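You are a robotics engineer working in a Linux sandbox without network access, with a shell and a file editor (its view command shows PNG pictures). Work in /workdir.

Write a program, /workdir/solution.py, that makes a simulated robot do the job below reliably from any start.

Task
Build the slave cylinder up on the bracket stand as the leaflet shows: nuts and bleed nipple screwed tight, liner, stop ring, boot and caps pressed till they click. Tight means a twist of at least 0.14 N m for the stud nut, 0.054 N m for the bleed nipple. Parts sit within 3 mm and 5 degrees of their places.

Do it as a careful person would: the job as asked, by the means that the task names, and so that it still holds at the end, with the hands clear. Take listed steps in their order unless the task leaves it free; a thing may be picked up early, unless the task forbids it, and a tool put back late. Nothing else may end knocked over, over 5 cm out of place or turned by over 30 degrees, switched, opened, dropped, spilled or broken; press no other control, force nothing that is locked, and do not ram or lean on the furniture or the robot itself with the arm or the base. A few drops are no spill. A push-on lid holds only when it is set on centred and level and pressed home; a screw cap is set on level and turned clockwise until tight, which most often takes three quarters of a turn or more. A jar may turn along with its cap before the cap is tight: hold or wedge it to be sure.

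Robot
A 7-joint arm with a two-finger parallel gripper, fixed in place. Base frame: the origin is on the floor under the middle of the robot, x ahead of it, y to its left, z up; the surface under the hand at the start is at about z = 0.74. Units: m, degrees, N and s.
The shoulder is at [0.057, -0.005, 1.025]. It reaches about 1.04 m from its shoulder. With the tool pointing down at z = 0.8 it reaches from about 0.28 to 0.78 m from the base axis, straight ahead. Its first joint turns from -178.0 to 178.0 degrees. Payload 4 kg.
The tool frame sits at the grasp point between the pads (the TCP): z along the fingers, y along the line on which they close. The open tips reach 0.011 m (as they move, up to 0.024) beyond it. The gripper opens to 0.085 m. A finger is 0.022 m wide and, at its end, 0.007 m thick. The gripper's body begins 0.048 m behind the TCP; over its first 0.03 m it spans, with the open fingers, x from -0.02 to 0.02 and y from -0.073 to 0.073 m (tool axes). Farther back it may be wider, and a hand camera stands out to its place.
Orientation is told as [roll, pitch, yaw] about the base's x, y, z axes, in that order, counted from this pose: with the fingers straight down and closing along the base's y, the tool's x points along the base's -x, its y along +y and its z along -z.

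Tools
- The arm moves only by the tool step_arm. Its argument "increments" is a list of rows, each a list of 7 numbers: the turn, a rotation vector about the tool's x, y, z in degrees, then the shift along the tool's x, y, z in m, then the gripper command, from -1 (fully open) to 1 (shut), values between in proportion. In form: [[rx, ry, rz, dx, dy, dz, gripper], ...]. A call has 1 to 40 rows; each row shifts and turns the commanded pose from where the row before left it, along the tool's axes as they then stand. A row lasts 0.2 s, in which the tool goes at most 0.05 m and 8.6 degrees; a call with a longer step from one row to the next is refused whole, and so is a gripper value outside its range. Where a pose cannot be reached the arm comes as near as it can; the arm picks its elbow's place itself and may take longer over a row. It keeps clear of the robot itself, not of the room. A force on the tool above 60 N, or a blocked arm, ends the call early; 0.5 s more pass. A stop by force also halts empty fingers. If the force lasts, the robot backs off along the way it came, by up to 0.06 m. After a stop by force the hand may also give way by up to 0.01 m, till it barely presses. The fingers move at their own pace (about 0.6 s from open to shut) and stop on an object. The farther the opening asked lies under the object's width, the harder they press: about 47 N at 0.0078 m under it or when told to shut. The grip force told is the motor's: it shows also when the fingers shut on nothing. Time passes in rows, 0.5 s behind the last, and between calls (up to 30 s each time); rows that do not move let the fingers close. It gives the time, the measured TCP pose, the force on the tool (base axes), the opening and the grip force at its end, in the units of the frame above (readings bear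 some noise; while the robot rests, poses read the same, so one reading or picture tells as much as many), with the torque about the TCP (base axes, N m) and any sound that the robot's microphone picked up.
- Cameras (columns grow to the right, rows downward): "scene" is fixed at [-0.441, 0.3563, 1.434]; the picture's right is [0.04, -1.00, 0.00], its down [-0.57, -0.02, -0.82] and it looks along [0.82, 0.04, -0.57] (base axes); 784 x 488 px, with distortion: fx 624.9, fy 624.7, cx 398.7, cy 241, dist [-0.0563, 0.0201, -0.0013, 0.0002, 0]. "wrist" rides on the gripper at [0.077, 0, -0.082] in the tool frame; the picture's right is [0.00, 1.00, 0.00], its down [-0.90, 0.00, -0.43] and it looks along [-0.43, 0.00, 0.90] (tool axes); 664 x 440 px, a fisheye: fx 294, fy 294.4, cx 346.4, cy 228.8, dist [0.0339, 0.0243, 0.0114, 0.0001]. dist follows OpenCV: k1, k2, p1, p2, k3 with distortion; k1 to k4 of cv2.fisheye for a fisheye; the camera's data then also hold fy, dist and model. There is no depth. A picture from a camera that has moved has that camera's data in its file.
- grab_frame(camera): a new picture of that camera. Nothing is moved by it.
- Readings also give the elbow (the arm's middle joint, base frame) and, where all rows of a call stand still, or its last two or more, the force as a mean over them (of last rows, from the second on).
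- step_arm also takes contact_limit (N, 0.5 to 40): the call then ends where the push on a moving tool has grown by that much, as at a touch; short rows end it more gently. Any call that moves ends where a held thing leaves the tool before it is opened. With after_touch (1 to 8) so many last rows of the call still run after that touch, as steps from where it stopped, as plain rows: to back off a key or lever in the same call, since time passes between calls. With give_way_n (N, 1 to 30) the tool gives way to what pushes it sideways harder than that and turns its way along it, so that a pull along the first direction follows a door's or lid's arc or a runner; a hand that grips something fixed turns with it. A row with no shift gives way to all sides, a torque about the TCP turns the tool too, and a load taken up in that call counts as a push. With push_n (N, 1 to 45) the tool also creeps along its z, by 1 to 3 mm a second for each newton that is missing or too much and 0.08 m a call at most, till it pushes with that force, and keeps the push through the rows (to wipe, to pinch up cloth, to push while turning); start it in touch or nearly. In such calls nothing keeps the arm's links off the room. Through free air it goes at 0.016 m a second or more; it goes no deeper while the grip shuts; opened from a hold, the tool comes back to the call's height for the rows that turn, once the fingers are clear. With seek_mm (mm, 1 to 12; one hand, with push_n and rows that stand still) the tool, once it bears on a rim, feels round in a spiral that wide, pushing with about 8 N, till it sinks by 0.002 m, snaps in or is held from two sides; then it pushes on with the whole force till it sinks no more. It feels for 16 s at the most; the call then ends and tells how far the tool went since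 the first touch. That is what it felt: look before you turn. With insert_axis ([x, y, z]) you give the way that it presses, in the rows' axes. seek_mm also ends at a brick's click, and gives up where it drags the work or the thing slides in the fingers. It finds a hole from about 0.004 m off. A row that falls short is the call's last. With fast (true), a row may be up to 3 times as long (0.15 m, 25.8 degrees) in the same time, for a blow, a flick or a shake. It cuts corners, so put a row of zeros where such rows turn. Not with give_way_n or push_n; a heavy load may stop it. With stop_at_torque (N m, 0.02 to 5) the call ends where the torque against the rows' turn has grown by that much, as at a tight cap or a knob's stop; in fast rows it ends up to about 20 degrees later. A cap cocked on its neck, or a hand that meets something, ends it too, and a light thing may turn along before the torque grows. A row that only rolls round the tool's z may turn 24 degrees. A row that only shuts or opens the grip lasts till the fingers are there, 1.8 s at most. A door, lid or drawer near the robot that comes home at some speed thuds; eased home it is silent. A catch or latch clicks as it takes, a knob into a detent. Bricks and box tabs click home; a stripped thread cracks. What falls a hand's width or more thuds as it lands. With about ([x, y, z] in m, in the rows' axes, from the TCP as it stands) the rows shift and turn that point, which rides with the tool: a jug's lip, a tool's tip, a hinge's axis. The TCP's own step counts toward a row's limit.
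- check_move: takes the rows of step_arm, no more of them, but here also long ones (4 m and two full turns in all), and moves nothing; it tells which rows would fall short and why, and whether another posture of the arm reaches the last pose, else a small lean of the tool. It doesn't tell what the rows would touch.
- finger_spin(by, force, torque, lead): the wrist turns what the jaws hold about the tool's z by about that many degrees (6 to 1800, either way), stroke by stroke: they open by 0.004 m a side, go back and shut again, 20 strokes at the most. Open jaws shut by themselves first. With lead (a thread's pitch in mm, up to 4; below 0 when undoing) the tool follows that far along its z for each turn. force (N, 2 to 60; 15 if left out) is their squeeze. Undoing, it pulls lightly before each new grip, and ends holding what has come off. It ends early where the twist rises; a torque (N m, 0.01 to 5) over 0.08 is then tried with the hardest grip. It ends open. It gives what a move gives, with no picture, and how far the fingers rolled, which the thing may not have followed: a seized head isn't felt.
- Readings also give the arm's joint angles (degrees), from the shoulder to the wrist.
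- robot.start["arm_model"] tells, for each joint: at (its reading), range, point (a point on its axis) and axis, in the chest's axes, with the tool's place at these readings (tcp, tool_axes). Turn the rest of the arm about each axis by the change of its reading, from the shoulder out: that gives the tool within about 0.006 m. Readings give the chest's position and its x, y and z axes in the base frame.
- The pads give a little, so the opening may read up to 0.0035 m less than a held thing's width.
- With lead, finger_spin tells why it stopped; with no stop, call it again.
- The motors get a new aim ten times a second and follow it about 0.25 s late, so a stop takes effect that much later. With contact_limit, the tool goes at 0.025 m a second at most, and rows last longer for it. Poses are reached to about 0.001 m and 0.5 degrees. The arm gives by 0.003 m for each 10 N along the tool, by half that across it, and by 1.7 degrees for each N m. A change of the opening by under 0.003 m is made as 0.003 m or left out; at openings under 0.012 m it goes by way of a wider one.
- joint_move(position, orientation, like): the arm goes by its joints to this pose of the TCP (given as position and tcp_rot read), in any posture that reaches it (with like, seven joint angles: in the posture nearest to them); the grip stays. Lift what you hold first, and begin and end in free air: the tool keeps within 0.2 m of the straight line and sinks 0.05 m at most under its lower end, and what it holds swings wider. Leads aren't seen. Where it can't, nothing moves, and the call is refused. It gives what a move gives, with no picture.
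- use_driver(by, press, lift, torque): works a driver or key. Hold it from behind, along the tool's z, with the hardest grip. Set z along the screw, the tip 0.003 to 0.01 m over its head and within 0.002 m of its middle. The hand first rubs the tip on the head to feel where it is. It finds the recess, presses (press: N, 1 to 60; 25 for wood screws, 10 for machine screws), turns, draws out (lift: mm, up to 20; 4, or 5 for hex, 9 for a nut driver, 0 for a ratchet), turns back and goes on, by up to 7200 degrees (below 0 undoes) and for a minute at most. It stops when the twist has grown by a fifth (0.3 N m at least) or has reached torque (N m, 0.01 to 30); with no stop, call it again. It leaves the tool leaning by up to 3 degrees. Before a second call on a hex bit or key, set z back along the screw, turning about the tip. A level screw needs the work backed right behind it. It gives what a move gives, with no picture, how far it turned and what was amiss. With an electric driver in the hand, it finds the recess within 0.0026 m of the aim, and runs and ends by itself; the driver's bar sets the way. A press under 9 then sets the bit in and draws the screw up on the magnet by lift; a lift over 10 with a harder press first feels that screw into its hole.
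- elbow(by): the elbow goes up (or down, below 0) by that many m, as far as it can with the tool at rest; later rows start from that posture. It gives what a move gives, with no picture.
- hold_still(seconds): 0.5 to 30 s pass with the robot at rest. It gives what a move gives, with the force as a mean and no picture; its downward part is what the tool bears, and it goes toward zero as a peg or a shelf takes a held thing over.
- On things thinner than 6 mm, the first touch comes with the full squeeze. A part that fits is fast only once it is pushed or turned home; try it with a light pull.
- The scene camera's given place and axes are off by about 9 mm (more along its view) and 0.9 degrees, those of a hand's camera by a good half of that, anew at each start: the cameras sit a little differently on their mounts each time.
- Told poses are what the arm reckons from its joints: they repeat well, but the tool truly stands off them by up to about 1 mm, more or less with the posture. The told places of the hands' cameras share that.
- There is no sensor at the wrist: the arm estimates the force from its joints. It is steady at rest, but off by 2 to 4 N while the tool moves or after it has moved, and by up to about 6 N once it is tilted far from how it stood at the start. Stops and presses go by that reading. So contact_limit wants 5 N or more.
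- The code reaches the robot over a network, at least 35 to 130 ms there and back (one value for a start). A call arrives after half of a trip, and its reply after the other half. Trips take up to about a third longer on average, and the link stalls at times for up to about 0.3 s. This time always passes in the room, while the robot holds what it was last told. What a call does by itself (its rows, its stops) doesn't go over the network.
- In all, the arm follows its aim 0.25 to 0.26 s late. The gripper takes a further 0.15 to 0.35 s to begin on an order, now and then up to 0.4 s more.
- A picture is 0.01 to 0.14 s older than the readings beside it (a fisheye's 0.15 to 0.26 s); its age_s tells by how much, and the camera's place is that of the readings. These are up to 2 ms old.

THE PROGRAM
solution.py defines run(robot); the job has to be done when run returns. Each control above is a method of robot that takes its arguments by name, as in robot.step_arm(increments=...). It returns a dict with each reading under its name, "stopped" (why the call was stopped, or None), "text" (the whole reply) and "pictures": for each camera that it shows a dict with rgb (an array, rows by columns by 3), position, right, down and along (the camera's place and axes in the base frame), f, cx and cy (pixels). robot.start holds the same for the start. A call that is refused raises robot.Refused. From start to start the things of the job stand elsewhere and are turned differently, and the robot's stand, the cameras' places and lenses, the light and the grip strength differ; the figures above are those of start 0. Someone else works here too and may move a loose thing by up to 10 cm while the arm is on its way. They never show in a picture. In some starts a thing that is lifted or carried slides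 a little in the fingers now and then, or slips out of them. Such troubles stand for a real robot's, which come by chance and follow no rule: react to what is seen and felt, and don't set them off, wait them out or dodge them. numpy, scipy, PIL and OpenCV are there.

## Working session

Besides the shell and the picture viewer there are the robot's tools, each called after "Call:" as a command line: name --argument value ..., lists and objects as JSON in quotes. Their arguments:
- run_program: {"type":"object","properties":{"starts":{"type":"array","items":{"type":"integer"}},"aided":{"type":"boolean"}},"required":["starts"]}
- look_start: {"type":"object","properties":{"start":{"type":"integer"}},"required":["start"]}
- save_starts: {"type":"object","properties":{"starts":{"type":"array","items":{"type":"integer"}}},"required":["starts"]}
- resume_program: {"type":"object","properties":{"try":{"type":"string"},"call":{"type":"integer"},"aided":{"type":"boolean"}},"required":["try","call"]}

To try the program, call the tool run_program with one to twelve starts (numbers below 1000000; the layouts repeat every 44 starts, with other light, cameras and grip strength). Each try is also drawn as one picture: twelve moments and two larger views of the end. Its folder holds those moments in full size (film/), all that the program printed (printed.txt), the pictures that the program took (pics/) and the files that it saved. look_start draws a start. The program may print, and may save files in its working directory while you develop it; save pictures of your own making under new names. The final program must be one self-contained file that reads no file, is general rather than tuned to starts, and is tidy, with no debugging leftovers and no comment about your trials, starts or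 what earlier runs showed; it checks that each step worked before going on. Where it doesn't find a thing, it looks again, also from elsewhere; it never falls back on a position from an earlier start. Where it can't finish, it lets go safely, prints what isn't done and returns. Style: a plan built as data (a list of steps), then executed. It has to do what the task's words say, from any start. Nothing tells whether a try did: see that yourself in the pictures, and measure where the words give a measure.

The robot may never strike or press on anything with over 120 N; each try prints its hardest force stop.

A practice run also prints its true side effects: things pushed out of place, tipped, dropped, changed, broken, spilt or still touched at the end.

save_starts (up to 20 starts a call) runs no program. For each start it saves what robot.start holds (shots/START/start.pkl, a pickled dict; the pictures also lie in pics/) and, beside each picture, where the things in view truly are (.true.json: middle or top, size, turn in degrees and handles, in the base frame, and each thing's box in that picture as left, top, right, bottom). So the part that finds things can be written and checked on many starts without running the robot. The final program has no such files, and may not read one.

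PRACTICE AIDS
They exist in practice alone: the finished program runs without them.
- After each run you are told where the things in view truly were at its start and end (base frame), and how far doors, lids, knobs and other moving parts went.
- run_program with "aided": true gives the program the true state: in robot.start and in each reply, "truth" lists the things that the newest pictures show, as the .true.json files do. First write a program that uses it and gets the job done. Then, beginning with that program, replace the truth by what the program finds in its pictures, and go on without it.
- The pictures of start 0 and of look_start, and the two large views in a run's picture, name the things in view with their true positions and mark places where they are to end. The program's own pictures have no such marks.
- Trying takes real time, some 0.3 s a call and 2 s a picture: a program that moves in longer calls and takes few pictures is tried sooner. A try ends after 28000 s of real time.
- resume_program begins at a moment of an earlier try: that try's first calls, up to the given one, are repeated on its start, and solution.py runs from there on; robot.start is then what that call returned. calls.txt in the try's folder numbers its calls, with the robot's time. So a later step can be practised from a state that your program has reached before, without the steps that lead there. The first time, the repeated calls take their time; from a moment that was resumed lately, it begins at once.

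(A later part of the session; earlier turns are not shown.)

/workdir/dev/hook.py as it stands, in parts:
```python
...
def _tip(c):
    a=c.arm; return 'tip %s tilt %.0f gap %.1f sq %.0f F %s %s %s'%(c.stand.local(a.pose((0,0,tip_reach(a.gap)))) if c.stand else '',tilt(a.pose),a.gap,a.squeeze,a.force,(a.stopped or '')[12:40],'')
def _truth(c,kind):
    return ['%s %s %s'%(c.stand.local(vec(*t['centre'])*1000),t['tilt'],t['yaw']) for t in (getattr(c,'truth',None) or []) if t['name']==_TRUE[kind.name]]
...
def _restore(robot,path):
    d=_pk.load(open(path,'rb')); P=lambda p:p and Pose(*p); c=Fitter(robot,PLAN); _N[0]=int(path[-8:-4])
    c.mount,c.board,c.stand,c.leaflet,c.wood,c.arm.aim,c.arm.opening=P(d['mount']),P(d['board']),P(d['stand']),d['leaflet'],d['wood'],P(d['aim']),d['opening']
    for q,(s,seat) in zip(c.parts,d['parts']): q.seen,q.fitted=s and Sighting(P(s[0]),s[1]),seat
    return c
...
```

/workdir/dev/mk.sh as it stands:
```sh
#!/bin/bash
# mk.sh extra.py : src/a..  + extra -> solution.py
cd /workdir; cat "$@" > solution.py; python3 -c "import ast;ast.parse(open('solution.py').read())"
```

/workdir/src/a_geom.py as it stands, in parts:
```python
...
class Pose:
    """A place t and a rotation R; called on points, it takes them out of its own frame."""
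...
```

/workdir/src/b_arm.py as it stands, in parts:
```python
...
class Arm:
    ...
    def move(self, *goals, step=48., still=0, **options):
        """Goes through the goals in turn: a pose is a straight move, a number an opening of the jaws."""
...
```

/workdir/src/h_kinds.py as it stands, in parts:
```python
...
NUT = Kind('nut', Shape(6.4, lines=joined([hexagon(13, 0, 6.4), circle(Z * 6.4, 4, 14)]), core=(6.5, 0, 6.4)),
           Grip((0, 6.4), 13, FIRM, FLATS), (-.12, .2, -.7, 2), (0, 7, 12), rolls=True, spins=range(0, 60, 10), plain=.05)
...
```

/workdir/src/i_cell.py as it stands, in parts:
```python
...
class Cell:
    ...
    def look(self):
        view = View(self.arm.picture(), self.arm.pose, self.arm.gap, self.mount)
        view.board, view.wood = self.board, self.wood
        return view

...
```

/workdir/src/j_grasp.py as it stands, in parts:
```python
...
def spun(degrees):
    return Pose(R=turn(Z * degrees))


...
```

```bash
cd /workdir && cat src/l_plan.py src/h_kinds.py
```

```text
# ---------------------------------------------------------------- the plan

@dataclass
class Step:
    """Fitting a part.

    place: where its foot ends, in the stand's frame. drop: how far above that it may be let go, at least and at most.
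    finish: what fastens and checks it. guide: the fitted part that it goes in or on. spins: the turns about its axis that will do.
    thrust: the push with which it is pressed on while it is still held. slant: how far the fingers may lean as they set it in.
    """
    kind: Kind
    place: tuple
    drop: tuple
    finish: tuple
    guide: Kind = None
    spins: tuple = range(0, 360, 15)
    thrust: float = 0.
    slant: float = 95.

    @property
    def seat(self):
        return Pose(vec(*self.place) + Z * self.kind.shape.height / 2)


def bore(height, x=0., y=0.):
    return SMALL_BORE[0] + x, SMALL_BORE[1] + y, height


def clicked(gap):
    return functools.partial(Fitter.press, gap=gap)


def levelled(gap):
    return functools.partial(Fitter.level, gap=gap)


def screwed(**how):
    return functools.partial(Fitter.screw, **how)


SEEN, SUNK = Fitter.check, Fitter.sink
NUT_TIGHT = screwed(stroke=60, tips=1.6, travel=6.6, pitch=1.25, torque=.2)
NIPPLE_TIGHT = screwed(stroke=44, tips=11.5, travel=3.2, pitch=1, torque=.11)

PLAN = [
    Step(GASKET, bore(BRACKET_TOP), (.5, 9), [SEEN], spins=(0,)),
    Step(LINER, (*BIG_BORE[:2], 52.2), (1, 8), [levelled(65), clicked(65), SEEN]),
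    Step(BARREL, bore(17.2), (-.5, 14), [SEEN], spins=(0,)),
    *(Step(WASHER, bore(76.4, x), (.3, 8), [SEEN]) for x in STUDS),
    *(Step(NUT, bore(78.9, x), (6, 8), [NUT_TIGHT], spins=(30, 210)) for x in STUDS),
    Step(SPRING, bore(23.2), (35, 72), [SUNK], BARREL),
    Step(SEAL, bore(57), (25, 39.5), [SUNK], BARREL, slant=25),
    Step(PISTON, bore(66.6), (1, 20), [SUNK, SEEN], BARREL),
    Step(RING, bore(95), (.5, 4), [clicked(0), SEEN], BARREL),
    Step(NIPPLE, bore(78.6, y=BOSS[1]), (3, 4.6), [NIPPLE_TIGHT], BARREL),
    Step(CAP, bore(98, y=BOSS[1]), (2, 8), [clicked(0), SEEN], NIPPLE),
    Step(ROD, bore(79), (1, 19), [SEEN], BARREL),
    Step(BOOT, bore(91.8), (2, 18), [clicked(10.5), SEEN], ROD),
    Step(TIP, bore(142.4), (0, 2), [clicked(0), SEEN], ROD, thrust=40, slant=55),
]


def run(robot):
    fitter = Fitter(robot, PLAN)
    try:
        fitter.survey()
        for part in fitter.parts:
            fitter.fit(part)
    except (Trouble, robot.Refused) as trouble:
        print(f'Stopped: {trouble}.')
    if fitter.leaflet:
        with contextlib.suppress(Trouble, robot.Refused):
            fitter.free_hand()
    left = [part.kind.name for part in fitter.parts if not part.fitted]
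    print('Not fitted: ' + ', '.join(left) if left else 'The slave cylinder is built.')


# ---------------------------------------------------------------- the parts

ALL_ROUND, SLOPES, FLATS = range(0, 360, 10), (24, 36, 48, 60), range(0, 360, 60)
GENTLE, FIRM = 3., 9.


@dataclass(frozen=True)
class Grip:
    """A part is gripped between two heights above its foot, across its width, the jaws sent squeeze under that.

    spins: the turns about its axis, from closing along its y, at which the jaws may close.
    skew: how far the closing line is turned toward its axis; at 90 the jaws close on its two ends.
    play: how far the pads' middle may be beside the part's.
    """
    zone: tuple
    width: float
    squeeze: float = FIRM
    spins: tuple = ALL_ROUND
    skew: float = 0.
    play: float = 8.


@dataclass(eq=False)
class Kind:
    """What a part looks like, how it may rest and how it is gripped.

    tone: its redness and blueness and its least and most brightness, against the board.
    patch: the inner and outer radius and the height of what shows that colour.
    ends: its two ends differ. rolls: it may lie on its side. leans: tilts at which it may lean on the board's edge.
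    rocks: a tilt at which it rests on its own rim. spins: the turns about its axis that look different.
    plain: the least quality of a sighting. keyed: it fits one way round only. blocks: its prisms as it stands upright.
    """
    name: str
    shape: Shape
    grip: Grip
    tone: tuple
    patch: tuple
    ends: bool = False
    rolls: bool = False
    leans: tuple = ()
    rocks: tuple = ()
    spins: tuple = (0,)
    plain: float = .2
    keyed: bool = False
    blocks: tuple = ()

    @property
    def skew_grips(self):
        """Further grips for the part on its side: squarely by its ends and, unless it is flat, askew."""
        length, hull, grips = self.shape.height, self.shape.hull, []
        for skew in (90, 75, 105, 60, 120, 45, 135) if length > self.grip.width - 2 else (90,):
            beside, across = (hull @ turn(X * (skew - 90)))[:, 1:].T
            play = 8 if skew == 90 else 10 - abs(beside[[across.argmin(), across.argmax()]]).max()
            span = np.ptp(across)
            grips.append(Grip((length / 2 - 3, length / 2 + 3), span, max(0, span - length) + GENTLE, skew=skew, play=max(0, play)))
        return grips


def tube(height, inner, outer):
    return Shape(height, [(inner, 0), (outer, 0), (outer, height), (inner, height)])


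STEEL, RUBBER = (-.16, .23, -.45, 2), (-.15, .26, -3, -.3)
BOSS = vec(0, -33, 70.4)

GASKET = Kind('gasket', Shape(1.6, lines=joined([flange(1.6), circle(Z * 1.6, 19.7, 50)])),
              Grip((0, 1.6), 50.5, 2.5, (-15, -8, 0, 8, 15, 165, 172, 180, 188, 195)),
              (-.53, .09, -.5, 2), (19, 26, 9), spins=range(0, 360, 3), keyed=True, blocks=((0, 0, 1.6, 25.3), (2, 0, 1.6, 13, 38)))
LINER = Kind('liner', tube(16, 35.6, 40), Grip((6, 16), 79.6), STEEL, (35, 40, 15), leans=(9, 14, 19))
BARREL = Kind('barrel',
              Shape(82.4, [(0, 0), (18.2, 0), (18.2, 82.4), (15.1, 82.4), (15.1, 74.4), (12.8, 74.4), (12.8, 6), (0, 6)],
                    joined([flange(59.2), circle(BOSS, 8.5, 22), circle(BOSS, 5, 14),
                            *(line(vec(x, 28, 65), vec(x, 48, 65), 10) for x in (-4, 4))]), core=(25, 52, 59)),
              Grip((68, 82), 37, FIRM, (70, 80, 90, 100, 110, 250, 260, 270, 280, 290)),
              (-.17, .12, -.6, 2), (12, 26, 66), spins=range(0, 360, 3), plain=.03, keyed=True,
              blocks=((0, 0, 82.4, 18.2), (0, 0, 59.2, 25), (2, 0, 59.2, 14, 38), (0, -27, 70.4, 8.5, 0, 6), (0, 33, 71, 7, 0, 10)))
WASHER = Kind('washer', tube(2.5, 4.5, 9.5), Grip((0, 2.5), 19), (-.13, -.08, -.3, 2), (0, 9, 9))
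NUT = Kind('nut', Shape(6.4, lines=joined([hexagon(13, 0, 6.4), circle(Z * 6.4, 4, 14)]), core=(6.5, 0, 6.4)),
           Grip((0, 6.4), 13, FIRM, FLATS), (-.12, .2, -.7, 2), (0, 7, 12), rolls=True, spins=range(0, 60, 10), plain=.05)
SPRING = Kind('spring', Shape(34, lines=helix(10.8, (.8, 2.4, 9.7, 17, 24.3, 31.6, 33.2)), wire=.7), Grip((14, 34), 23.5, GENTLE),
              (-.09, .14, -1.2, 2), (0, 13, 17), rolls=True, spins=FLATS, plain=.0)
SEAL = Kind('cup seal', Shape(10, [(0, 4), (9.8, 4), (10.5, 0), (12.1, 0), (12, 4.7), (11.6, 10), (0, 10)]), Grip((1, 10), 24, 4.5),
            RUBBER, (0, 12, 8), ends=True, rolls=True, leans=SLOPES, plain=.08)
PISTON = Kind('piston', Shape(26, [(0, 0), (11.9, 0), (12.4, .6), (12.4, 7), (10.8, 7), (10.8, 15.1), (12.4, 15.1), (12.4, 26),
                                   (6.9, 26), (4.5, 20), (4.5, 14), (0, 14)]), Grip((15, 26), 24.6),
              STEEL, (0, 12, 22), ends=True, rolls=True, leans=SLOPES, plain=.1)
RING = Kind('stop ring', tube(8, 7.7, 14.7), Grip((0, 8), 29.2), (.03, -.52, -1.2, 2), (0, 14, 8), rolls=True, leans=SLOPES)
NIPPLE = Kind('bleed nipple',
              Shape(28, [(0, 0), (3, 0), (4.5, 2), (4.5, 9.4), (0, 9.4), (0, 18.8), (2.4, 18.8), (2.4, 22.4), (3.3, 24),
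                         (3.3, 26.2), (1.8, 28), (0, 28)], hexagon(12.1, 9.4, 18.8), core=(6, 9.4, 18.8)),
              Grip((10, 18.5), 13, FIRM, range(0, 360, 30)), (-.1, -.2, -.9, 2), (0, 8, 8), ends=True, rolls=True, leans=(62, 76),
              spins=(0, 30), plain=.0, blocks=((0, 0, 18.8, 6.5), (0, 0, 28, 3.3)))
CAP = Kind('red cap', Shape(12, [(0, 9), (4.1, 9), (4.1, 0), (6.2, 0), (6.2, 9.9), (4.6, 12), (0, 12)]), Grip((1, 10), 12.5, GENTLE),
           (.85, .18, -2.5, 2), (0, 7, 8), ends=True, rolls=True, leans=SLOPES, rocks=(135,))
ROD = Kind('rod', Shape(74, [(0, 0), (3.9, 0), (3.9, 74), (0, 74)]), Grip((54, 74), 8), (-.13, .17, -.45, 2), (0, 4, 73), plain=.0)
BOOT = Kind('boot', Shape(36, [(18.5, 0), (21.9, 0), (21.9, 10.1), (21.1, 13.4), (19.5, 16.4), (17, 22.2), (13.4, 29), (7.9, 32.2),
                               (7.9, 36), (4.1, 36), (4.1, 30), (18.5, 10)]), Grip((1, 10), 43.8, 6),
            RUBBER, (0, 21, 14), ends=True, leans=(14, 24, 34))
TIP = Kind('blue tip', Shape(16, [(0, 10), (4.1, 10), (4.1, 0), (7.4, 0), (7.8, 11.8), (6.6, 15), (0, 16)]), Grip((2, 12), 15.5),
           (-.66, .72, -1.5, 2), (0, 8, 10), ends=True, rolls=True, leans=SLOPES, rocks=(134, 170), plain=.3)
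PLAINEST_FIRST = (GASKET, LINER, BARREL, BOOT, RING, CAP, TIP, PISTON, SEAL, WASHER, SPRING, ROD, NIPPLE, NUT)
```

```bash
cd /workdir && dev/G 045_start0 "find nut|inspect nut" 40 0 200; echo; dev/G 045_start2 "find blue|inspect blue" 40 0 200
```

```text
148 inspect nut True standing [-314.7 -118.1 12.1] tilt 0 q 0.88 lead 31 err [-0.2 0.5 0.3] 0 p27
148 grasp_for nut skew0 cost 1.4 tilt 0->0 open 25 drop 6.0 p27
152 lower short 0.0 tip [-314.7 -118.2 10.6] tilt 0 gap 25.2 sq 0 F [-0.3 -0.7 1.2] p28
158 tb nut True m 0.66 seat [-0. -0. 0.] INHAND [-0.2 -0.1 0.1] tilt 0/0 p29
160 lower short 0.0 tip [126.6 -3.2 86.4] tilt 0 gap 12.8 sq 35 F [-2.9 0.5 3.2] p29
162 set_in nut tip [127.3 -2.7 100.] tilt 0 gap 19.2 sq 0 F [-0.7 -1.3 0.1] p29
164 lower short 0.0 tip [127.4 -3.6 86.5] tilt 0 gap 19.2 sq 0 F [-0.6 -0.8 0.9] p29
176 ! finger_spin the twist at the wrist rose to the torque asked for None
177 screw nut tip [127.7 -3.4 105.6] tilt 0 gap 18.4 sq 0 F [-0.7 -1.2 0.4] p29
181 inspect nut True standing [-265.6 -121.5 9.7] tilt 0 q 0.78 lead 25 err [-0.1 0.9 0.3] 0 p30
181 grasp_for nut skew0 cost 1.8 tilt 0->0 open 25 drop 6.0 p30
187 lower short 0.0 tip [-265.9 -118.2 8.8] tilt 0 gap 24.4 sq 0 F [-1.2 0.1 0.8] p31
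193 tb nut True m 0.61 seat [-0. -0. 0.] INHAND [0.1 0.1 -0.1] tilt 0/0 p32
196 lower short 0.0 tip [44.9 -5.4 87.8] tilt 0 gap 13.2 sq 41 F [-2.5 -1. 4.] p32
198 set_in nut tip [44.8 -4.3 100.3] tilt 0 gap 19.2 sq 0 F [-0.6 -0.1 -0.9] p32
202 lower short 0.0 tip [47.7 -3.3 86.5] tilt 0 gap 19.2 sq 0 F [-0.7 0.7 -0.5] p32
208 TROUBLE screw nut the nut is not on its thread | tip [48.2 -3.3 86.3] tilt 1 gap 9.2 sq 3 F [-4.5 -3.6 14.7] p32 ['[127.6 -4.1 81.9] 0 -117.0', '[48.4 -4. 108.9] 0 76.0']
214 lower short 0.0 tip [47.3 -3.3 80.9] tilt 0 gap 34.8 sq 0 F [-0.7 -0.2 -0.2] p32
220 lower short 0.0 tip [47.6 -3.4 100.6] tilt 0 gap 34.8 sq 0 F [0. -0.7 -0.1] p32
222 straighten nut True p32
225 lower short 0.0 tip [47.5 -3.3 87.1] tilt 0 gap 18.8 sq 0 F [0.2 -0.6 -0.3] p32
226 TROUBLE screw nut the nut is not on its thread | tip [46.6 -3.1 86.6] tilt 0 gap 8.0 sq 0 F [-0.7 0.4 1.4] p32 ['[127.6 -4.1 81.9] 0 -117.0', '[48.4 -4. 108.9] 0 76.0']
232 lower short 0.0 tip [47.8 -3.6 80.8] tilt 0 gap 35.2 sq 0 F [-0.1 -0.2 0.] p32
238 lower short 0.0 tip [47.5 -3.2 100.3] tilt 0 gap 34.8 sq 0 F [0.4 -0.4 -0.2] p32
240 straighten nut True p32
243 lower short 0.0 tip [47.8 -3.4 87.3] tilt 0 gap 18.8 sq 0 F [0.1 -0.6 1.2] p32
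244 TROUBLE screw nut the nut is not on its thread | tip [47.4 -3.3 86.4] tilt 0 gap 9.2 sq 0 F [-0.4 0.4 1.2] p32 ['[127.6 -4.1 81.9] 0 -117.0', '[48.4 -4. 108.9] 0 76.0']
250 lower short 0.0 tip [47.4 -3.8 80.8] tilt 0 gap 35.2 sq 0 F [0.3 -0.8 0.6] p32
256 lower short 0.0 tip [47.4 -3.3 100.2] tilt 0 gap 35.2 sq 0 F [-0.9 0. 0.2] p32
258 straighten nut True p32
261 lower short 0.0 tip [47.2 -3.6 87.] tilt 0 gap 18.8 sq 0 F [0.5 -0.1 0.2] p32
262 ! step_arm stopped in row 38: the held thing left the tool; the commanded pose is now the measured one None
263 TROUBLE screw nut the nut is not on its thread | tip [47.7 -3.5 86.3] tilt 0 gap 9.2 sq 1 F [-0.7 -0.9 0.6] p32 ['[127.6 -4.1 81.9] 0 -117.0', '[48.4 -4. 108.9] 0 76.0']
269 lower short 0.0 tip [47.2 -3.9 81.2] tilt 0 gap 35.2 sq 0 F [0.6 -0.3 0.1] p32
275 lower short 0.0 tip [47.5 -3.2 100.4] tilt 0 gap 34.8 sq 0 F [-1.2 0. 0.9] p32
277 straighten nut True p32
280 lower short 0.0 tip [47.5 -3.3 87.] tilt 0 gap 18.8 sq 0 F [0.2 0.6 0.6] p32
281 TROUBLE screw nut the nut is not on its thread | tip [47.4 -3.7 86.5] tilt 0 gap 8.8 sq 0 F [0.2 0.3 0.9] p32 ['[127.6 -4.1 81.9] 0 -117.0', '[48.4 -4. 108.9] 0 76.0']
287 lower short 0.0 tip [47.7 -3.5 80.7] tilt 0 gap 34.8 sq 0 F [-0.7 -0.3 0.6] p32
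293 lower short 0.0 tip [47.5 -3.9 100.1] tilt 0 gap 35.2 sq 0 F [0.4 -1. 1.2] p32
295 straighten nut True p32

479 inspect blue tip True lying [456.2 20.6 -3.4] tilt 90 q 0.74 lead 37 err [-0. -0.9 -0.6] 88 p68
479 grasp_for blue tip None p68
479 grasp_for blue tip None p68
479 grasp_for blue tip skew0 cost 0.5 tilt 10->10 open 28 drop 0.2 p68
484 lower short 0.0 tip [455.8 20.8 -7.5] tilt 10 gap 27.6 sq 0 F [0.3 -0.8 0.4] p69
491 lower short 0.0 tip [-30.5 -169.9 4.2] tilt 10 gap 16.1 sq 33 F [0.8 -1.2 2.5] p69
500 inspect blue tip True lying [-29.8 -170.6 7.5] tilt 90 q 0.49 lead 16 err [-0.2 1.9 0.6] 90 p71
500 grasp_for blue tip skew0 cost 5.4 tilt 40->50 open 28 drop 0.0 p71
506 lower short 0.0 tip [-22.7 -176.2 8.] tilt 40 gap 27.6 sq 0 F [2.3 -0.1 0.8] p72
512 tb blue tip True m 0.52 seat [0.3 -0.1 -0.] INHAND [0.9 0. -2.5] tilt 1/0 p73
515 lower short 32.1 tip [87. -3.4 149.] tilt 50 gap 15.6 sq 39 F [1.2 -1.7 1.6] STOP p73
541 ! step_arm stopped in row 1: the held thing left the tool; the commanded pose is now the measured one None
544 set_in blue tip tip [86.5 -3.7 173.8] tilt 50 gap 21.6 sq 0 F [2.2 -1.6 -1.3] p73
549 lower short 13.8 tip [86.1 -2.8 152.2] tilt 0 gap 0.0 sq 33 F [1.1 -0.9 0.8] STOP p73
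571 push False short 10.6 F [0. -1.1 0.] p73
571 TROUBLE press blue tip the blue tip does not click | tip [85.6 -3.5 177.3] tilt 0 gap 0.0 sq 34 F [0. -1.1 0.] p73 ['[85.7 -3.8 185.2] 1 180.0']
575 lower short 0.0 tip [86.5 -3.8 146.6] tilt 0 gap 37.9 sq 0 F [0.5 -0.4 0.] p73
581 lower short 0.0 tip [85.9 -4. 146.6] tilt 0 gap 37.9 sq 0 F [1.2 -0.7 -0.3] p73
583 straighten blue tip False p73
585 tb blue tip True m 0.39 seat [-0. 1. -0.] p74
585 hos blue tip dz 0 q -0.05 true [-17.6 65.9 -79.4] 134 p74
588 tb blue tip True m 0.39 seat [-0.4 0.1 -0.] p75
588 hos blue tip dz 1 q -0.25 true [-17.9 65.4 -81.1] 134 p75
591 tb blue tip True m 0.39 seat [0. 0.8 -0.] p76
591 hos blue tip dz 0 q -0.30 true [-17.4 64.2 -79.8] 134 p76
596 inspect blue tip False standing [88.3 -3.8 153.9] tilt 0 q 0.00 lead 0 err [-18.4 66.9 -83.2] 134 p78
649 find blue tip None leaning [21.9 30. 77.4] tilt 136 q 0.22 lead 16 err [4.5 -4. -6.8] 134 p95
661 inspect blue tip False lying [30.7 29.1 76.] tilt 90 q 0.65 lead 3 err [-1. 2.9 -5.4] 134 p98
715 TROUBLE find blue tip the blue tip is not to be seen | tip [402.3 20.6 140.9] tilt 0 gap 85.2 sq 0 F [0.1 -1. -0.4] p115 ['[27.9 30.4 70.6] 134 4.0']
759 find blue tip None leaning [22.4 29.9 76.9] tilt 136 q 0.26 lead 20 err [4.3 -3.5 -6.3] 134 p129
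771 inspect blue tip False lying [30.8 29. 76.] tilt 90 q 0.68 lead 4 err [-1.1 3. -5.4] 134 p132
825 TROUBLE find blue tip the blue tip is not to be seen | tip [402.8 20.2 141.2] tilt 0 gap 85.2 sq 0 F [1.9 0.1 -0.9] p149 ['[27.9 30.4 70.6] 134 4.0']
869 find blue tip None leaning [21.6 29.9 78.1] tilt 137 q 0.25 lead 13 err [4.9 -4.1 -7.5] 134 p163
881 inspect blue tip False lying [31. 29.7 76.] tilt 90 q 0.68 lead 2 err [-1.7 2.7 -5.4] 134 p166
935 TROUBLE find blue tip the blue tip is not to be seen | tip [402.1 20.4 141.2] tilt 0 gap 85.2 sq 0 F [1.8 -1. -0.2] p183 ['[27.9 30.4 70.6] 134 4.0']
979 find blue tip None leaning [21.6 29.8 77.6] tilt 137 q 0.22 lead 13 err [4.9 -4.1 -7.] 134 p197
991 inspect blue tip False lying [30.6 29. 76.] tilt 90 q 0.52 lead 3 err [-0.8 2.9 -5.4] 134 p200
1045 TROUBLE find blue tip the blue tip is not to be seen | tip [402. 20.5 141.2] tilt 0 gap 85.2 sq 0 F [1. -1.1 -1.1] p217 ['[27.9 30.4 70.6] 134 4.0']
1089 find blue tip None leaning [21.9 29.9 77.4] tilt 136 q 0.26 lead 21 err [4.6 -3.9 -6.8] 134 p231
1101 inspect blue tip False lying [31. 28.9 76.] tilt 90 q 0.61 lead 3 err [-1.1 3.2 -5.4] 134 p234
1155 TROUBLE find blue tip the blue tip is not to be seen | tip [402.5 19.9 140.5] tilt 0 gap 85.2 sq 0 F [1.1 -0.1 -0.9] p251 ['[27.9 30.4 70.6] 134 4.0']
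```

```bash
cd /workdir && sed -n 196,212p runs/045_start0/calls.txt | cut -c1-260; ls runs/045_start0 | head -30; cat src/b_arm.py
```

```text
196 468.2 s step_arm
197 469.8 s step_arm
198 470.6 s step_arm
199 471.4 s step_arm
200 472.1 s joint_move
201 473.7 s step_arm
202 477.0 s step_arm
203 491.0 s step_arm
204 506.4 s step_arm
205 521.8 s step_arm
206 537.0 s step_arm
207 552.1 s step_arm
208 566.6 s step_arm
209 568.9 s step_arm
210 569.9 s step_arm
211 570.6 s step_arm
212 573.2 s joint_move
calls.txt
data.pkl
film
film.png
log.txt
pics
printed.txt
solution.py
state0021.pkl
state0041.pkl
state0083.pkl
state0104.pkl
state0123.pkl
state0145.pkl
state0177.pkl
# ---------------------------------------------------------------- arm and hand

SHOULDER = vec(60, 0, 1024.8)
UPPER_ARM, FOREARM, WRIST_TO_TCP = 420.8, 314.3, 309.5
JOINT_LIMITS = vec(172, 122, 172, 141, 172, 114, 172)
FINGERS_DOWN = np.diag([-1., 1, -1])
WIDE = 85.


def tip_reach(gap):
    """How far the finger tips stand beyond the TCP at this opening."""
    return 57.15 * math.sqrt(1 - (gap / 114.3 - .1028) ** 2) - 33.2


def joint_angles(pose, swivel=0.):
    """The joint angles for a tool pose, the elbow that far from its top place; None out of reach."""
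    wrist = pose.t - WRIST_TO_TCP * pose.z - SHOULDER
    span = norm(wrist)
    bend = (span ** 2 - UPPER_ARM ** 2 - FOREARM ** 2) / (2 * UPPER_ARM * FOREARM)
    if not -1 < bend < .95:
        return None
    along = wrist / span
    up = turn(along * swivel) @ unit(Z - along * along[2])
    lift = math.acos((UPPER_ARM ** 2 + span ** 2 - FOREARM ** 2) / (2 * UPPER_ARM * span))
    upper = along * math.cos(lift) + up * math.sin(lift)
    side = 1 if upper[:2] @ along[:2] > 0 else -1
    q = [bearing(side * upper), side * angle(upper, Z)]
    R = turn(Z * q[0]) @ turn(Y * q[1])
    for link in (wrist - UPPER_ARM * upper, pose.z):
        q += [-bearing(link @ R), angle(link @ R, Z)]
        R = R @ turn(-Z * q[-2]) @ turn(Y * q[-1])
    q = vec(*q, -bearing(-pose.x @ R))
    return q if (abs(q) < JOINT_LIMITS).all() else None


def posture(pose):
    """The joint angles for a pose with the elbow as high as the joints allow, or None."""
    for swivel in (0, 15, -15, 30, -30):
        q = joint_angles(pose, swivel)
        if q is not None:
            return q
    return None


def tool_pose(q):
    """The tool pose at these joint angles."""
    R, t = np.eye(3), SHOULDER
    for roll, bend, length in zip(q[0:6:2] * (1, -1, -1), q[1:6:2], (UPPER_ARM, FOREARM, WRIST_TO_TCP)):
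        R = R @ turn(Z * roll) @ turn(Y * bend)
        t = t + length * R[:, 2]
    return Pose(t, R @ turn(Z * (180 - q[6])))


def hand_blocks(gap):
    """The hand at this opening, as convex blocks of 8 corners each, in the tool frame."""
    tip, inner = tip_reach(gap), gap / 2

    def block(front, back):
        return vec(*[(x, y, z) for z, x0, x1, y0, y1 in (front, back) for x in (x0, x1) for y in (y0, y1)])

    finger = [block((tip, -11, 11, inner, inner + 7), (tip - 38, -11, 11, inner, inner + 7)),
              block((tip - 12, -8, 8, inner + 7, inner + 10), (tip - 38, -8, 8, inner + 7, inner + 14)),
              block((tip - 37, -18, 18, inner + 1, inner + 15), (tip - 52, -19, 19, inner - 4, inner + 32)),
              block((tip - 50, -19, 19, inner - 4, inner + 32), (-72, -20, 20, 8, 66 + inner / 6))]
    return finger + [b * (1, -1, 1) for b in finger] + [
        block((-48, -20, 20, -20, 20), (-78, -20, 20, -40, 40)),
        block((-78, -38, 38, -68, 68), (-140, -42, 42, -45, 45)),
        block((-70, 58, 100, -24, 24), (-125, 30, 115, -24, 24)),
        block((-140, -75, 75, -50, 50), (-360, -55, 55, -55, 55))]


def grip_order(gap):
    return float(np.clip(1 - 2 * gap / WIDE, -1, 1))


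class Arm:
    """Moves the robot and keeps its last readings, the pose it was sent to and the opening asked."""

    def __init__(self, robot):
        self.robot, self.clicked = robot, False
        self.read(robot.start)
        self.aim, self.opening = self.pose, self.gap

    def read(self, reply):
        self.reply = reply
        R = Rotation.from_euler('xyz', reply['tcp_rot'], degrees=True).as_matrix() @ FINGERS_DOWN
        self.pose = Pose(vec(*reply['position']) * 1000, R)
        self.joints = vec(*reply['joint angles'])
        self.force = vec(*reply['ft_force'])
        self.gap, self.squeeze = reply['finger_gap'] * 1000, reply['grasp_force']
        self.stopped = reply['stopped'] or ''
        self.clicked |= any(sound in (reply.get('heard') or '') for sound in ('snap', 'click'))

    def rows(self, start, goal, opening, step=48., degrees=8.4):
        """The rows of a straight move."""
        spin = Rotation.from_matrix(start.R.T @ goal.R).as_rotvec(degrees=True)
        if norm(spin[:2]) < 1e-3 and norm(goal.t - start.t) < 1:
            degrees = 23.9
        count = max(1, math.ceil(max(norm(goal.t - start.t) / step, norm(spin) / degrees)))
        shift = (goal.t - start.t) / count / 1000
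        return [[*(spin / count).tolist(), *(shift @ start.R @ turn(spin * k / count)).tolist(), grip_order(opening)]
                for k in range(count)]

    def move(self, *goals, step=48., still=0, **options):
        """Goes through the goals in turn: a pose is a straight move, a number an opening of the jaws."""
        rows, at = [], self.aim
        for goal in goals:
            if isinstance(goal, Pose):
                rows += self.rows(at, goal, self.opening, step)
                at = goal
            else:
                self.opening = goal
                rows += self.rows(at, at, goal)
        rows += self.rows(at, at, self.opening) * still
        for first in range(0, len(rows), 40):
            self.read(self.robot.step_arm(increments=rows[first:first + 40], **options))
            if self.stopped:
                at = self.pose
                break
        self.aim = at
        return not self.stopped

    def swing(self, goal, joints=None, halvings=2):
        """Goes to a pose by the joints, which also puts the elbow back on top; in halves where the way is refused.
        False if no way is found."""
        joints = posture(goal) if joints is None else joints
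        if joints is None or halvings < 0:
            return False
        rpy = roll_pitch_yaw(goal.R @ FINGERS_DOWN)
        try:
            self.read(self.robot.joint_move(position=(goal.t / 1000).tolist(), orientation=rpy, like=joints.tolist()))
        except self.robot.Refused:
            half = (self.joints + joints) / 2
            return self.swing(tool_pose(half), half, halvings - 1) and self.swing(goal, joints, halvings - 1)
        self.aim = self.pose if self.stopped else goal
        if self.stopped:
            raise Trouble(f'a move was stopped: {self.stopped}')
        return True

    def picture(self):
        return self.robot.grab_frame(camera='wrist')['pictures']['wrist']
```

```bash
cd /workdir && dev/G 045_start7 "inspect red cap" 32 0 200; echo; dev/G 045_start22 "inspect gasket" 24 0 200; echo;  dev/G 045_start31 "inspect bleed" 30 0 200
```

```text
480 inspect red cap True lying [398.3 99.4 -5.5] tilt 90 q 0.25 lead 5 err [0.3 0.8 -1.] 88 p58
480 grasp_for red cap None p58
480 grasp_for red cap None p58
480 grasp_for red cap skew0 cost 7.0 tilt 14->10 open 18 drop 0.2 p58
486 lower short 0.0 tip [399.5 108.1 -5.5] tilt 14 gap 17.1 sq 0 F [-0.3 -1.1 1.7] p59
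492 lower short 0.0 tip [157.4 -173.8 6.4] tilt 10 gap 12.5 sq 8 F [-1.4 -1.4 5.] p59
509 inspect red cap True lying [149.2 -169.9 6.] tilt 90 q 0.36 lead 4 err [-1.2 -0.5 -0.5] 88 p63
509 grasp_for red cap skew0 cost 6.3 tilt 40->50 open 24 drop 2.2 p63
515 lower short 0.0 tip [155.6 -171.7 8.7] tilt 40 gap 24.7 sq 0 F [-1. -1.2 2.9] p64
521 tb red cap True m 0.45 seat [0. -0.7 0.] INHAND [0.7 0.3 1.] tilt 178/0 SLID p65
524 lower short 7.4 tip [87.8 -37.6 106.9] tilt 50 gap 12.2 sq 9 F [0.3 -0.2 2.4] STOP p65
526 ! step_arm stopped in row 5: it sank and bears again, or is held from two sides; the commanded pose is now the measured one None
528 set_in red cap tip [98.6 -38. 122.8] tilt 49 gap 18.6 sq 0 F [-0.6 0.2 0.7] p65
533 lower short 17.8 tip [85.6 -36.7 107.7] tilt 0 gap 0.0 sq 35 F [-1.6 1. 2.5] STOP p65
551 push False short 17.0 F [0.1 -1.1 1.1] p65
551 TROUBLE press red cap the red cap does not click | tip [85. -37.9 129.] tilt 0 gap 0.0 sq 37 F [0.1 -1.1 1.1] p65 ['[84.5 -35.4 135.7] 178 7.0']
555 lower short 0.0 tip [86.3 -36.8 104.6] tilt 0 gap 35.0 sq 0 F [-2.1 0.2 1.4] p65
561 lower short 0.0 tip [85.6 -37. 101.2] tilt 0 gap 35.0 sq 0 F [-1.1 0.5 2.9] p65
563 straighten red cap False p65
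565 tb red cap True m 0.50 seat [0.2 -0.1 0.] p66
565 hos red cap dz 0 q -0.10 true [8.5 -12.5 -27.5] 71 p66
568 tb red cap True m 0.48 seat [0.3 0.1 0.] p67
568 hos red cap dz 0 q 0.09 true [8.4 -14.2 -27.7] 71 p67
571 tb red cap True m 0.45 seat [0.4 0. 0.] p68
571 hos red cap dz -1 q 0.09 true [8.8 -13.2 -28.1] 71 p68
576 inspect red cap False lying [78.5 -37.6 74.4] tilt 90 q 0.20 lead 2 err None p70
586 find red cap None leaning [102.4 -38.1 76.2] tilt 136 q 0.16 lead 2 err [-1.6 -0.3 -0.4] 71 p73
597 inspect red cap False leaning [102.4 -38.1 76.2] tilt 136 q 0.16 lead 2 err [-1.6 -0.3 -0.4] 71 p76
649 TROUBLE find red cap the red cap is not to be seen | tip [391.5 7.6 139.4] tilt 0 gap 85.1 sq 0 F [-2.1 -0.8 0.6] p93 ['[101.5 -39.5 75.9] 71 46.0']
669 find red cap None lying [103.3 -39.1 75.4] tilt 90 q 0.41 lead 16 err [-1.6 1. 0.5] 71 p99
680 inspect red cap False lying [102.8 -39.9 74.4] tilt 90 q 0.30 lead 0 err [-0.7 1.3 1.5] 71 p102
732 TROUBLE find red cap the red cap is not to be seen | tip [391.2 7.3 139.3] tilt 0 gap 85.1 sq 0 F [-1.9 -1.1 0.7] p119 ['[101.5 -39.5 75.9] 71 46.0']
752 find red cap None lying [103.1 -39.1 75.3] tilt 90 q 0.45 lead 6 err [-1.5 0.9 0.6] 71 p125

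24 inspect gasket True standing [-306. 35.3 8.5] tilt 0 q 1.08 lead 112 err [1.1 -1.6 0.6] 0 p7
24 grasp_for gasket skew0 cost 0.9 tilt 10->10 open 62 drop 6.5 p7
29 lower short 0.0 tip [-305.3 35.9 6.2] tilt 10 gap 62.3 sq 0 F [0.4 0.1 -0.7] p8
33 ! joint_move the held thing left the tool; the commanded pose is now the measured one None
33 TROUBLE set_in gasket a move was stopped: the held thing left the tool; the commanded pose is now the measured one | tip [74.7 3.7 125.1] tilt 10 gap 48.4 sq 0 F [1.4 -0.1 0.9] ng left the tool; th
37 lower short 0.0 tip [84.3 -3.5 73.7] tilt 0 gap 72.5 sq 0 F [-0.1 0.1 0.3] p8
39 straighten gasket False p8
41 tb gasket True m 0.62 seat [0. -0. 0.] p9
41 hos gasket dz 0 q 0.17 true [-2.2 31.6 7.7] 36 p9
43 tb gasket True m 0.63 seat [0. -0. 0.] p10
43 hos gasket dz 1 q 0.18 true [-2.3 31.2 7.4] 36 p10
46 inspect liner True standing [-177.2 39.2 8.3] tilt 0 q 0.75 lead 340 err [-0.6 0.2 0.1] 0 p11
46 grasp_for liner skew0 cost 2.4 tilt 0->0 open 85 drop 7.3 p11
52 lower short 0.0 tip [-177. 38.9 12.3] tilt 0 gap 85.3 sq 0 F [1.1 0.2 0.8] p12
58 tb liner True m 0.64 seat [-0. 0. 0.] INHAND [0.4 0.3 0.2] tilt 0/0 p13
60 lower short 0.0 tip [-25.6 -3.1 69.3] tilt 0 gap 79.7 sq 49 F [-2.3 0.5 0.7] p13
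62 set_in liner tip [-25.4 -3.9 88.] tilt 0 gap 85.3 sq 0 F [-0.5 0.8 -1.6] p13
67 lower short 5.6 tip [-25.3 -3.2 70.3] tilt 0 gap 65.1 sq 0 F [1.5 -1.3 0.9] STOP p13
68 level liner tip [-25. -3.8 104.1] tilt 0 gap 65.1 sq 0 F [0. 0.1 -0.4] p13
71 lower short 21.6 tip [-25.2 -3.6 70.3] tilt 0 gap 65.1 sq 0 F [0.5 -0.1 0.7] STOP p13
84 ! step_arm None snap
85 ! step_arm stopped in row 1: the held thing left the tool; the commanded pose is now the measured one None
86 push True short 15.5 F [0.7 1. 1.7] p13
88 tb liner True m 0.57 seat [0. -0. 0.] p14
88 hos liner dz 0 q 1.06 true [-0.7 0. 0.3] 0 p14

341 inspect bleed nipple True lying [392.3 -126.6 4.6] tilt 90 q 0.13 lead 14 err [-0.4 1.4 -0.3] 90 p49
341 grasp_for bleed nipple skew0 cost 8.2 tilt 3->90 open 25 drop 3.6 p49
347 lower short 0.0 tip [392.8 -122.5 1.2] tilt 3 gap 24.8 sq 0 F [0.4 1.9 1.9] p50
353 tb bleed nipple True m 0.36 seat [-0.1 -0. 0.] INHAND [0.6 0.8 -0.2] tilt 0/0 p51
356 lower short 0.0 tip [82.8 -33.7 102.1] tilt 90 gap 13.5 sq 38 F [-0.2 -1.2 7.1] p51
358 set_in bleed nipple tip [82.5 -33.4 120.4] tilt 90 gap 19.1 sq 0 F [-1.3 -1. 1.5] p51
362 lower short 0.0 tip [85. -36.7 93.6] tilt 0 gap 19.1 sq 0 F [2.8 1. 1.7] p51
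363 TROUBLE screw bleed nipple the bleed nipple is not on its thread | tip [85.2 -36.9 93.1] tilt 0 gap 9.2 sq 0 F [-0.1 1.7 2.4] p51 ['[83.3 -37.8 123.9] 0 -176.0']
369 lower short 0.0 tip [85.7 -36.4 103.6] tilt 0 gap 35.3 sq 0 F [1.4 1.4 0.9] p51
375 lower short 0.0 tip [85.5 -36.8 90.9] tilt 0 gap 35.3 sq 0 F [0.8 0.9 2.2] p51
377 straighten bleed nipple False p51
379 tb bleed nipple True m 0.43 seat [-0.2 -0.1 0.] p52
379 hos bleed nipple dz -2 q -0.12 true [-14.2 24.6 -20.9] 139 p52
382 tb bleed nipple True m 0.47 seat [-0.1 -0.1 0.] p53
382 hos bleed nipple dz -1 q -0.16 true [-14. 22.9 -20.5] 139 p53
385 tb bleed nipple True m 0.46 seat [-0. -0.2 0.] p54
385 hos bleed nipple dz 2 q -0.23 true [-13.1 23.7 -20.3] 139 p54
394 inspect bleed nipple False standing [88.6 -34.8 99.6] tilt 0 q 0.00 lead 0 err [-16.5 24.6 -27.3] 139 p57
421 find bleed nipple None lying [58.5 -39.2 73.8] tilt 90 q -0.10 lead 0 err [7.8 6.2 -1.5] 139 p66
428 inspect bleed nipple False lying [58.5 -39.2 73.8] tilt 90 q -0.10 lead 0 err [7.8 6.2 -1.5] 139 p68
456 find bleed nipple None lying [163.4 -20.5 6.6] tilt 90 q -0.00 lead 8 err [-79.3 67.7 65.7] 139 p77
463 inspect bleed nipple False lying [163.4 -20.5 6.6] tilt 90 q -0.00 lead 8 err [-79.3 67.7 65.7] 139 p79
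473 find bleed nipple None standing [6.3 58. 23.8] tilt 180 q -0.08 lead 4 err [-24.7 -99.2 48.5] 139 p82
480 inspect bleed nipple False standing [6.3 58. 23.8] tilt 180 q -0.08 lead 4 err [-24.7 -99.2 48.5] 139 p84
490 find bleed nipple None lying [159.7 -42.2 17.9] tilt 90 q -0.09 lead 2 err [-61.2 80.4 54.5] 139 p87
497 inspect bleed nipple False lying [159.7 -42.2 17.9] tilt 90 q -0.09 lead 2 err [-61.2 80.4 54.5] 139 p89
507 find bleed nipple None lying [84.2 41.4 74.4] tilt 90 q -0.10 lead 4 err [-67.6 -32.1 -2.1] 139 p92
507 TROUBLE locate bleed nipple the bleed nipple is not to be made out | tip [159.6 -42.2 139.8] tilt 0 gap 85.1 sq 0 F [1. 2.1 -0.4] p92 ['[59.5 -29.3 72.3] 139 -55.0']
516 inspect bleed nipple False lying [84.2 41.4 74.4] tilt 90 q -0.10 lead 4 err [-67.6 -32.1 -2.1] 139 p94
543 find bleed nipple None lying [162.9 -21.6 6.1] tilt 90 q -0.00 lead 3 err [-78.1 68.2 66.2] 139 p103
550 inspect bleed nipple False lying [162.9 -21.6 6.1] tilt 90 q -0.00 lead 3 err [-78.1 68.2 66.2] 139 p105
```

```bash
cd /workdir && mkdir -p exp && cat > exp/nut.py <<'EOF'

def run(robot):
    c=_restore(robot,'/workdir/runs/045_start0/state0177.pkl'); arm=c.arm
    part=[p for p in c.parts if p.kind is NUT][1]
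    stroke,tips,travel,pitch=60,1.6,6.6,1.25
    strokes=travel/pitch*6
    p=arm.pose
    print('begin',_tip(c))
    level0=Pose(p.t,p.R)*spun(-60)
    arm.aim=p; arm.opening=9
    for k in range(6):
        level=level0+-Z*travel*(k+1)/strokes
        for name,g in (('wide',19),('level',level),('shut',9),('turn',level*spun(stroke))):
            arm.move(g); print(k,name,_tip(c),'T',arm.reply['ft_torque'])
    c.look(); print(_truth(c,NUT))
EOF
dev/mk.sh src/*.py dev/hook.py exp/nut.py; grep -h -E "blue tip|lower short" runs/04[45]_*/log.txt | grep -A1 "tb blue\|take_bearings blue" | grep lower | cut -c1-150 | head -30
```

```text
(no output)
```

Call:
resume_program --try "045_start0" --call 207 --aided true

```text
start 0: the program ran to its end; ended at 586 s after 25 calls; force stops 0; side effects: slave nut1 is still touched; picture: runs/046_start0/film.png
truly, at the start (base frame, m): flange gasket middle [0.235, 0.663, 0.761], turned -45.0 degrees; cylinder barrel middle [0.241, 0.5, 0.793], turned -45.0 degrees; thick washer middle [0.156, 0.601, 0.761], turned -45.0 degrees; thick washer middle [0.191, 0.566, 0.761], turned -45.0 degrees; return spring middle [0.822, 0.2, 0.751], turned 111.0 degrees; cup seal middle [0.689, 0.304, 0.752], turned 180.0 degrees; cylinder piston middle [0.573, 0.179, 0.765], turned 171.0 degrees; clutch rod middle [0.707, 0.205, 0.789], turned -45.0 degrees; steel liner middle [0.315, 0.576, 0.76], turned -45.0 degrees; stud nut middle [0.117, 0.562, 0.763], turned -45.0 degrees; stud nut middle [0.152, 0.527, 0.763], turned -45.0 degrees; brass stop ring middle [0.761, 0.161, 0.756], turned -23.0 degrees; bleed nipple middle [0.496, 0.148, 0.758], turned 66.0 degrees; red dust cap middle [0.626, 0.003, 0.746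], turned -139.0 degrees; rubber boot middle [0.54, 0.059, 0.77], turned 70.0 degrees; blue rod tip middle [0.717, 0.253, 0.76], turned -113.0 degrees
truly, at the end (base frame, m): flange gasket middle [0.485, 0.36, 0.821], turned -45.0 degrees; cylinder barrel middle [0.487, 0.363, 0.81], turned -45.0 degrees; thick washer middle [0.512, 0.331, 0.83], turned -110.0 degrees; thick washer middle [0.456, 0.388, 0.83], turned -142.0 degrees; return spring middle [0.822, 0.2, 0.751], turned 111.0 degrees; cup seal middle [0.689, 0.305, 0.752], turned -179.0 degrees; cylinder piston middle [0.573, 0.179, 0.765], turned 171.0 degrees; clutch rod middle [0.707, 0.205, 0.789], turned -45.0 degrees; steel liner middle [0.405, 0.44, 0.812], turned -116.0 degrees; stud nut middle [0.513, 0.331, 0.834], turned -117.0 degrees; stud nut middle [0.456, 0.388, 0.835], turned 16.0 degrees; brass stop ring middle [0.761, 0.161, 0.756], turned -23.0 degrees; bleed nipple middle [0.496, 0.148, 0.758], turned 66.0 degrees; red dust cap middle [0.626, 0.003, 0.746], turned -139.0 degrees; rubber boot middle [0.54, 0.059, 0.77], turned 70.0 degrees; blue rod tip middle [0.717, 0.253, 0.76], turned -113.0 degrees
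begin tip [47.8 -4.  78.9] tilt 0 gap 12.8 sq 23 F [-1.4 -2.  -0.1]  
0 wide tip [46.8 -3.  78.9] tilt 0 gap 19.2 sq 0 F [-0.6 -0.7 -0.3]   T [0.0, -0.09, -0.07]
0 level tip [48.  -2.7 78.7] tilt 0 gap 19.2 sq 0 F [-0.4  0.3 -1.3]   T [-0.19, 0.05, -0.07]
0 shut tip [48.1 -2.7 78.6] tilt 0 gap 12.8 sq 23 F [ 0.4 -0.3 -0.3]   T [-0.13, 0.09, -0.06]
0 turn tip [47.9 -4.  78.4] tilt 0 gap 12.8 sq 23 F [-0.9 -1.2  0.1]   T [-0.38, 0.07, 0.08]
1 wide tip [46.6 -2.8 78.9] tilt 0 gap 19.2 sq 0 F [-1.5  0.1  1. ]   T [-0.03, -0.28, -0.15]
1 level tip [47.6 -2.5 78.6] tilt 0 gap 19.2 sq 0 F [-0.8 -0.7  0.5]   T [-0.01, 0.04, 0.12]
1 shut tip [48.2 -2.6 78.2] tilt 0 gap 12.8 sq 18 F [ 2.   0.3 -0.8]   T [-0.15, 0.03, 0.11]
1 turn tip [48.2 -4.  78.1] tilt 0 gap 12.8 sq 19 F [ 0.1 -2.6  0. ]   T [-0.03, 0.21, 0.07]
2 wide tip [47.6 -3.5 78.5] tilt 0 gap 19.6 sq 0 F [-0.3 -0.3 -0.6]   T [-0.11, -0.04, -0.05]
2 level tip [47.9 -3.  77.9] tilt 0 gap 19.6 sq 0 F [-1.  -0.3 -1.1]   T [-0.07, -0.16, -0.08]
2 shut tip [47.4 -2.9 78.2] tilt 0 gap 12.8 sq 23 F [-1.1 -1.2  1.4]   T [0.0, -0.03, -0.11]
2 turn tip [47.5 -3.8 78.1] tilt 0 gap 12.8 sq 23 F [-2.4 -3.   2.5]   T [-0.15, 0.14, 0.03]
3 wide tip [47.5 -3.8 78.1] tilt 0 gap 19.2 sq 0 F [ 0.4 -0.1 -0.9]   T [-0.12, 0.17, 0.01]
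3 level tip [47.5 -2.3 78.1] tilt 0 gap 19.2 sq 0 F [ 0.2 -0.2 -0.3]   T [-0.08, 0.08, 0.04]
3 shut tip [48.  -2.5 78.4] tilt 0 gap 12.8 sq 23 F [ 2.4 -0.9  1.6]   T [0.04, -0.02, 0.03]
3 turn tip [48.3 -4.1 78.3] tilt 0 gap 12.8 sq 23 F [-0.1 -2.3  2.9]   T [-0.03, 0.07, -0.12]
4 wide tip [47.5 -2.9 77.1] tilt 0 gap 19.2 sq 0 F [-0.2 -0.5 -0.5]   T [0.04, 0.2, -0.05]
4 level tip [47.8 -2.5 76.8] tilt 0 gap 19.2 sq 0 F [-0.6 -1.  -1. ]   T [0.13, 0.08, 0.03]
4 shut tip [47.4 -2.7 78.3] tilt 0 gap 12.8 sq 22 F [-1.7 -0.4  2.7]   T [-0.03, -0.09, 0.11]
4 turn tip [47.5 -3.5 78.3] tilt 0 gap 12.8 sq 23 F [-2.9 -3.3  2. ]   T [-0.08, -0.01, -0.1]
5 wide tip [47.5 -3.5 78.4] tilt 0 gap 19.2 sq 0 F [-0.7 -0.7 -0.8]   T [-0.08, 0.02, -0.12]
5 level tip [47.8 -2.7 77.4] tilt 0 gap 19.2 sq 0 F [ 0.  -0.9 -0.8]   T [-0.08, 0.04, -0.04]
5 shut tip [47.9 -2.6 78.4] tilt 0 gap 13.2 sq 23 F [ 0.  -1.5  2.7]   T [0.02, 0.03, -0.04]
5 turn tip [47.9 -4.  78.3] tilt 0 gap 12.8 sq 23 F [-2.4 -2.7  3.1]   T [-0.18, 0.07, -0.02]
['[127.3  -3.3  81. ] 0 -117.0', '[46.7 -3.5 82. ] 0 16.0']
```

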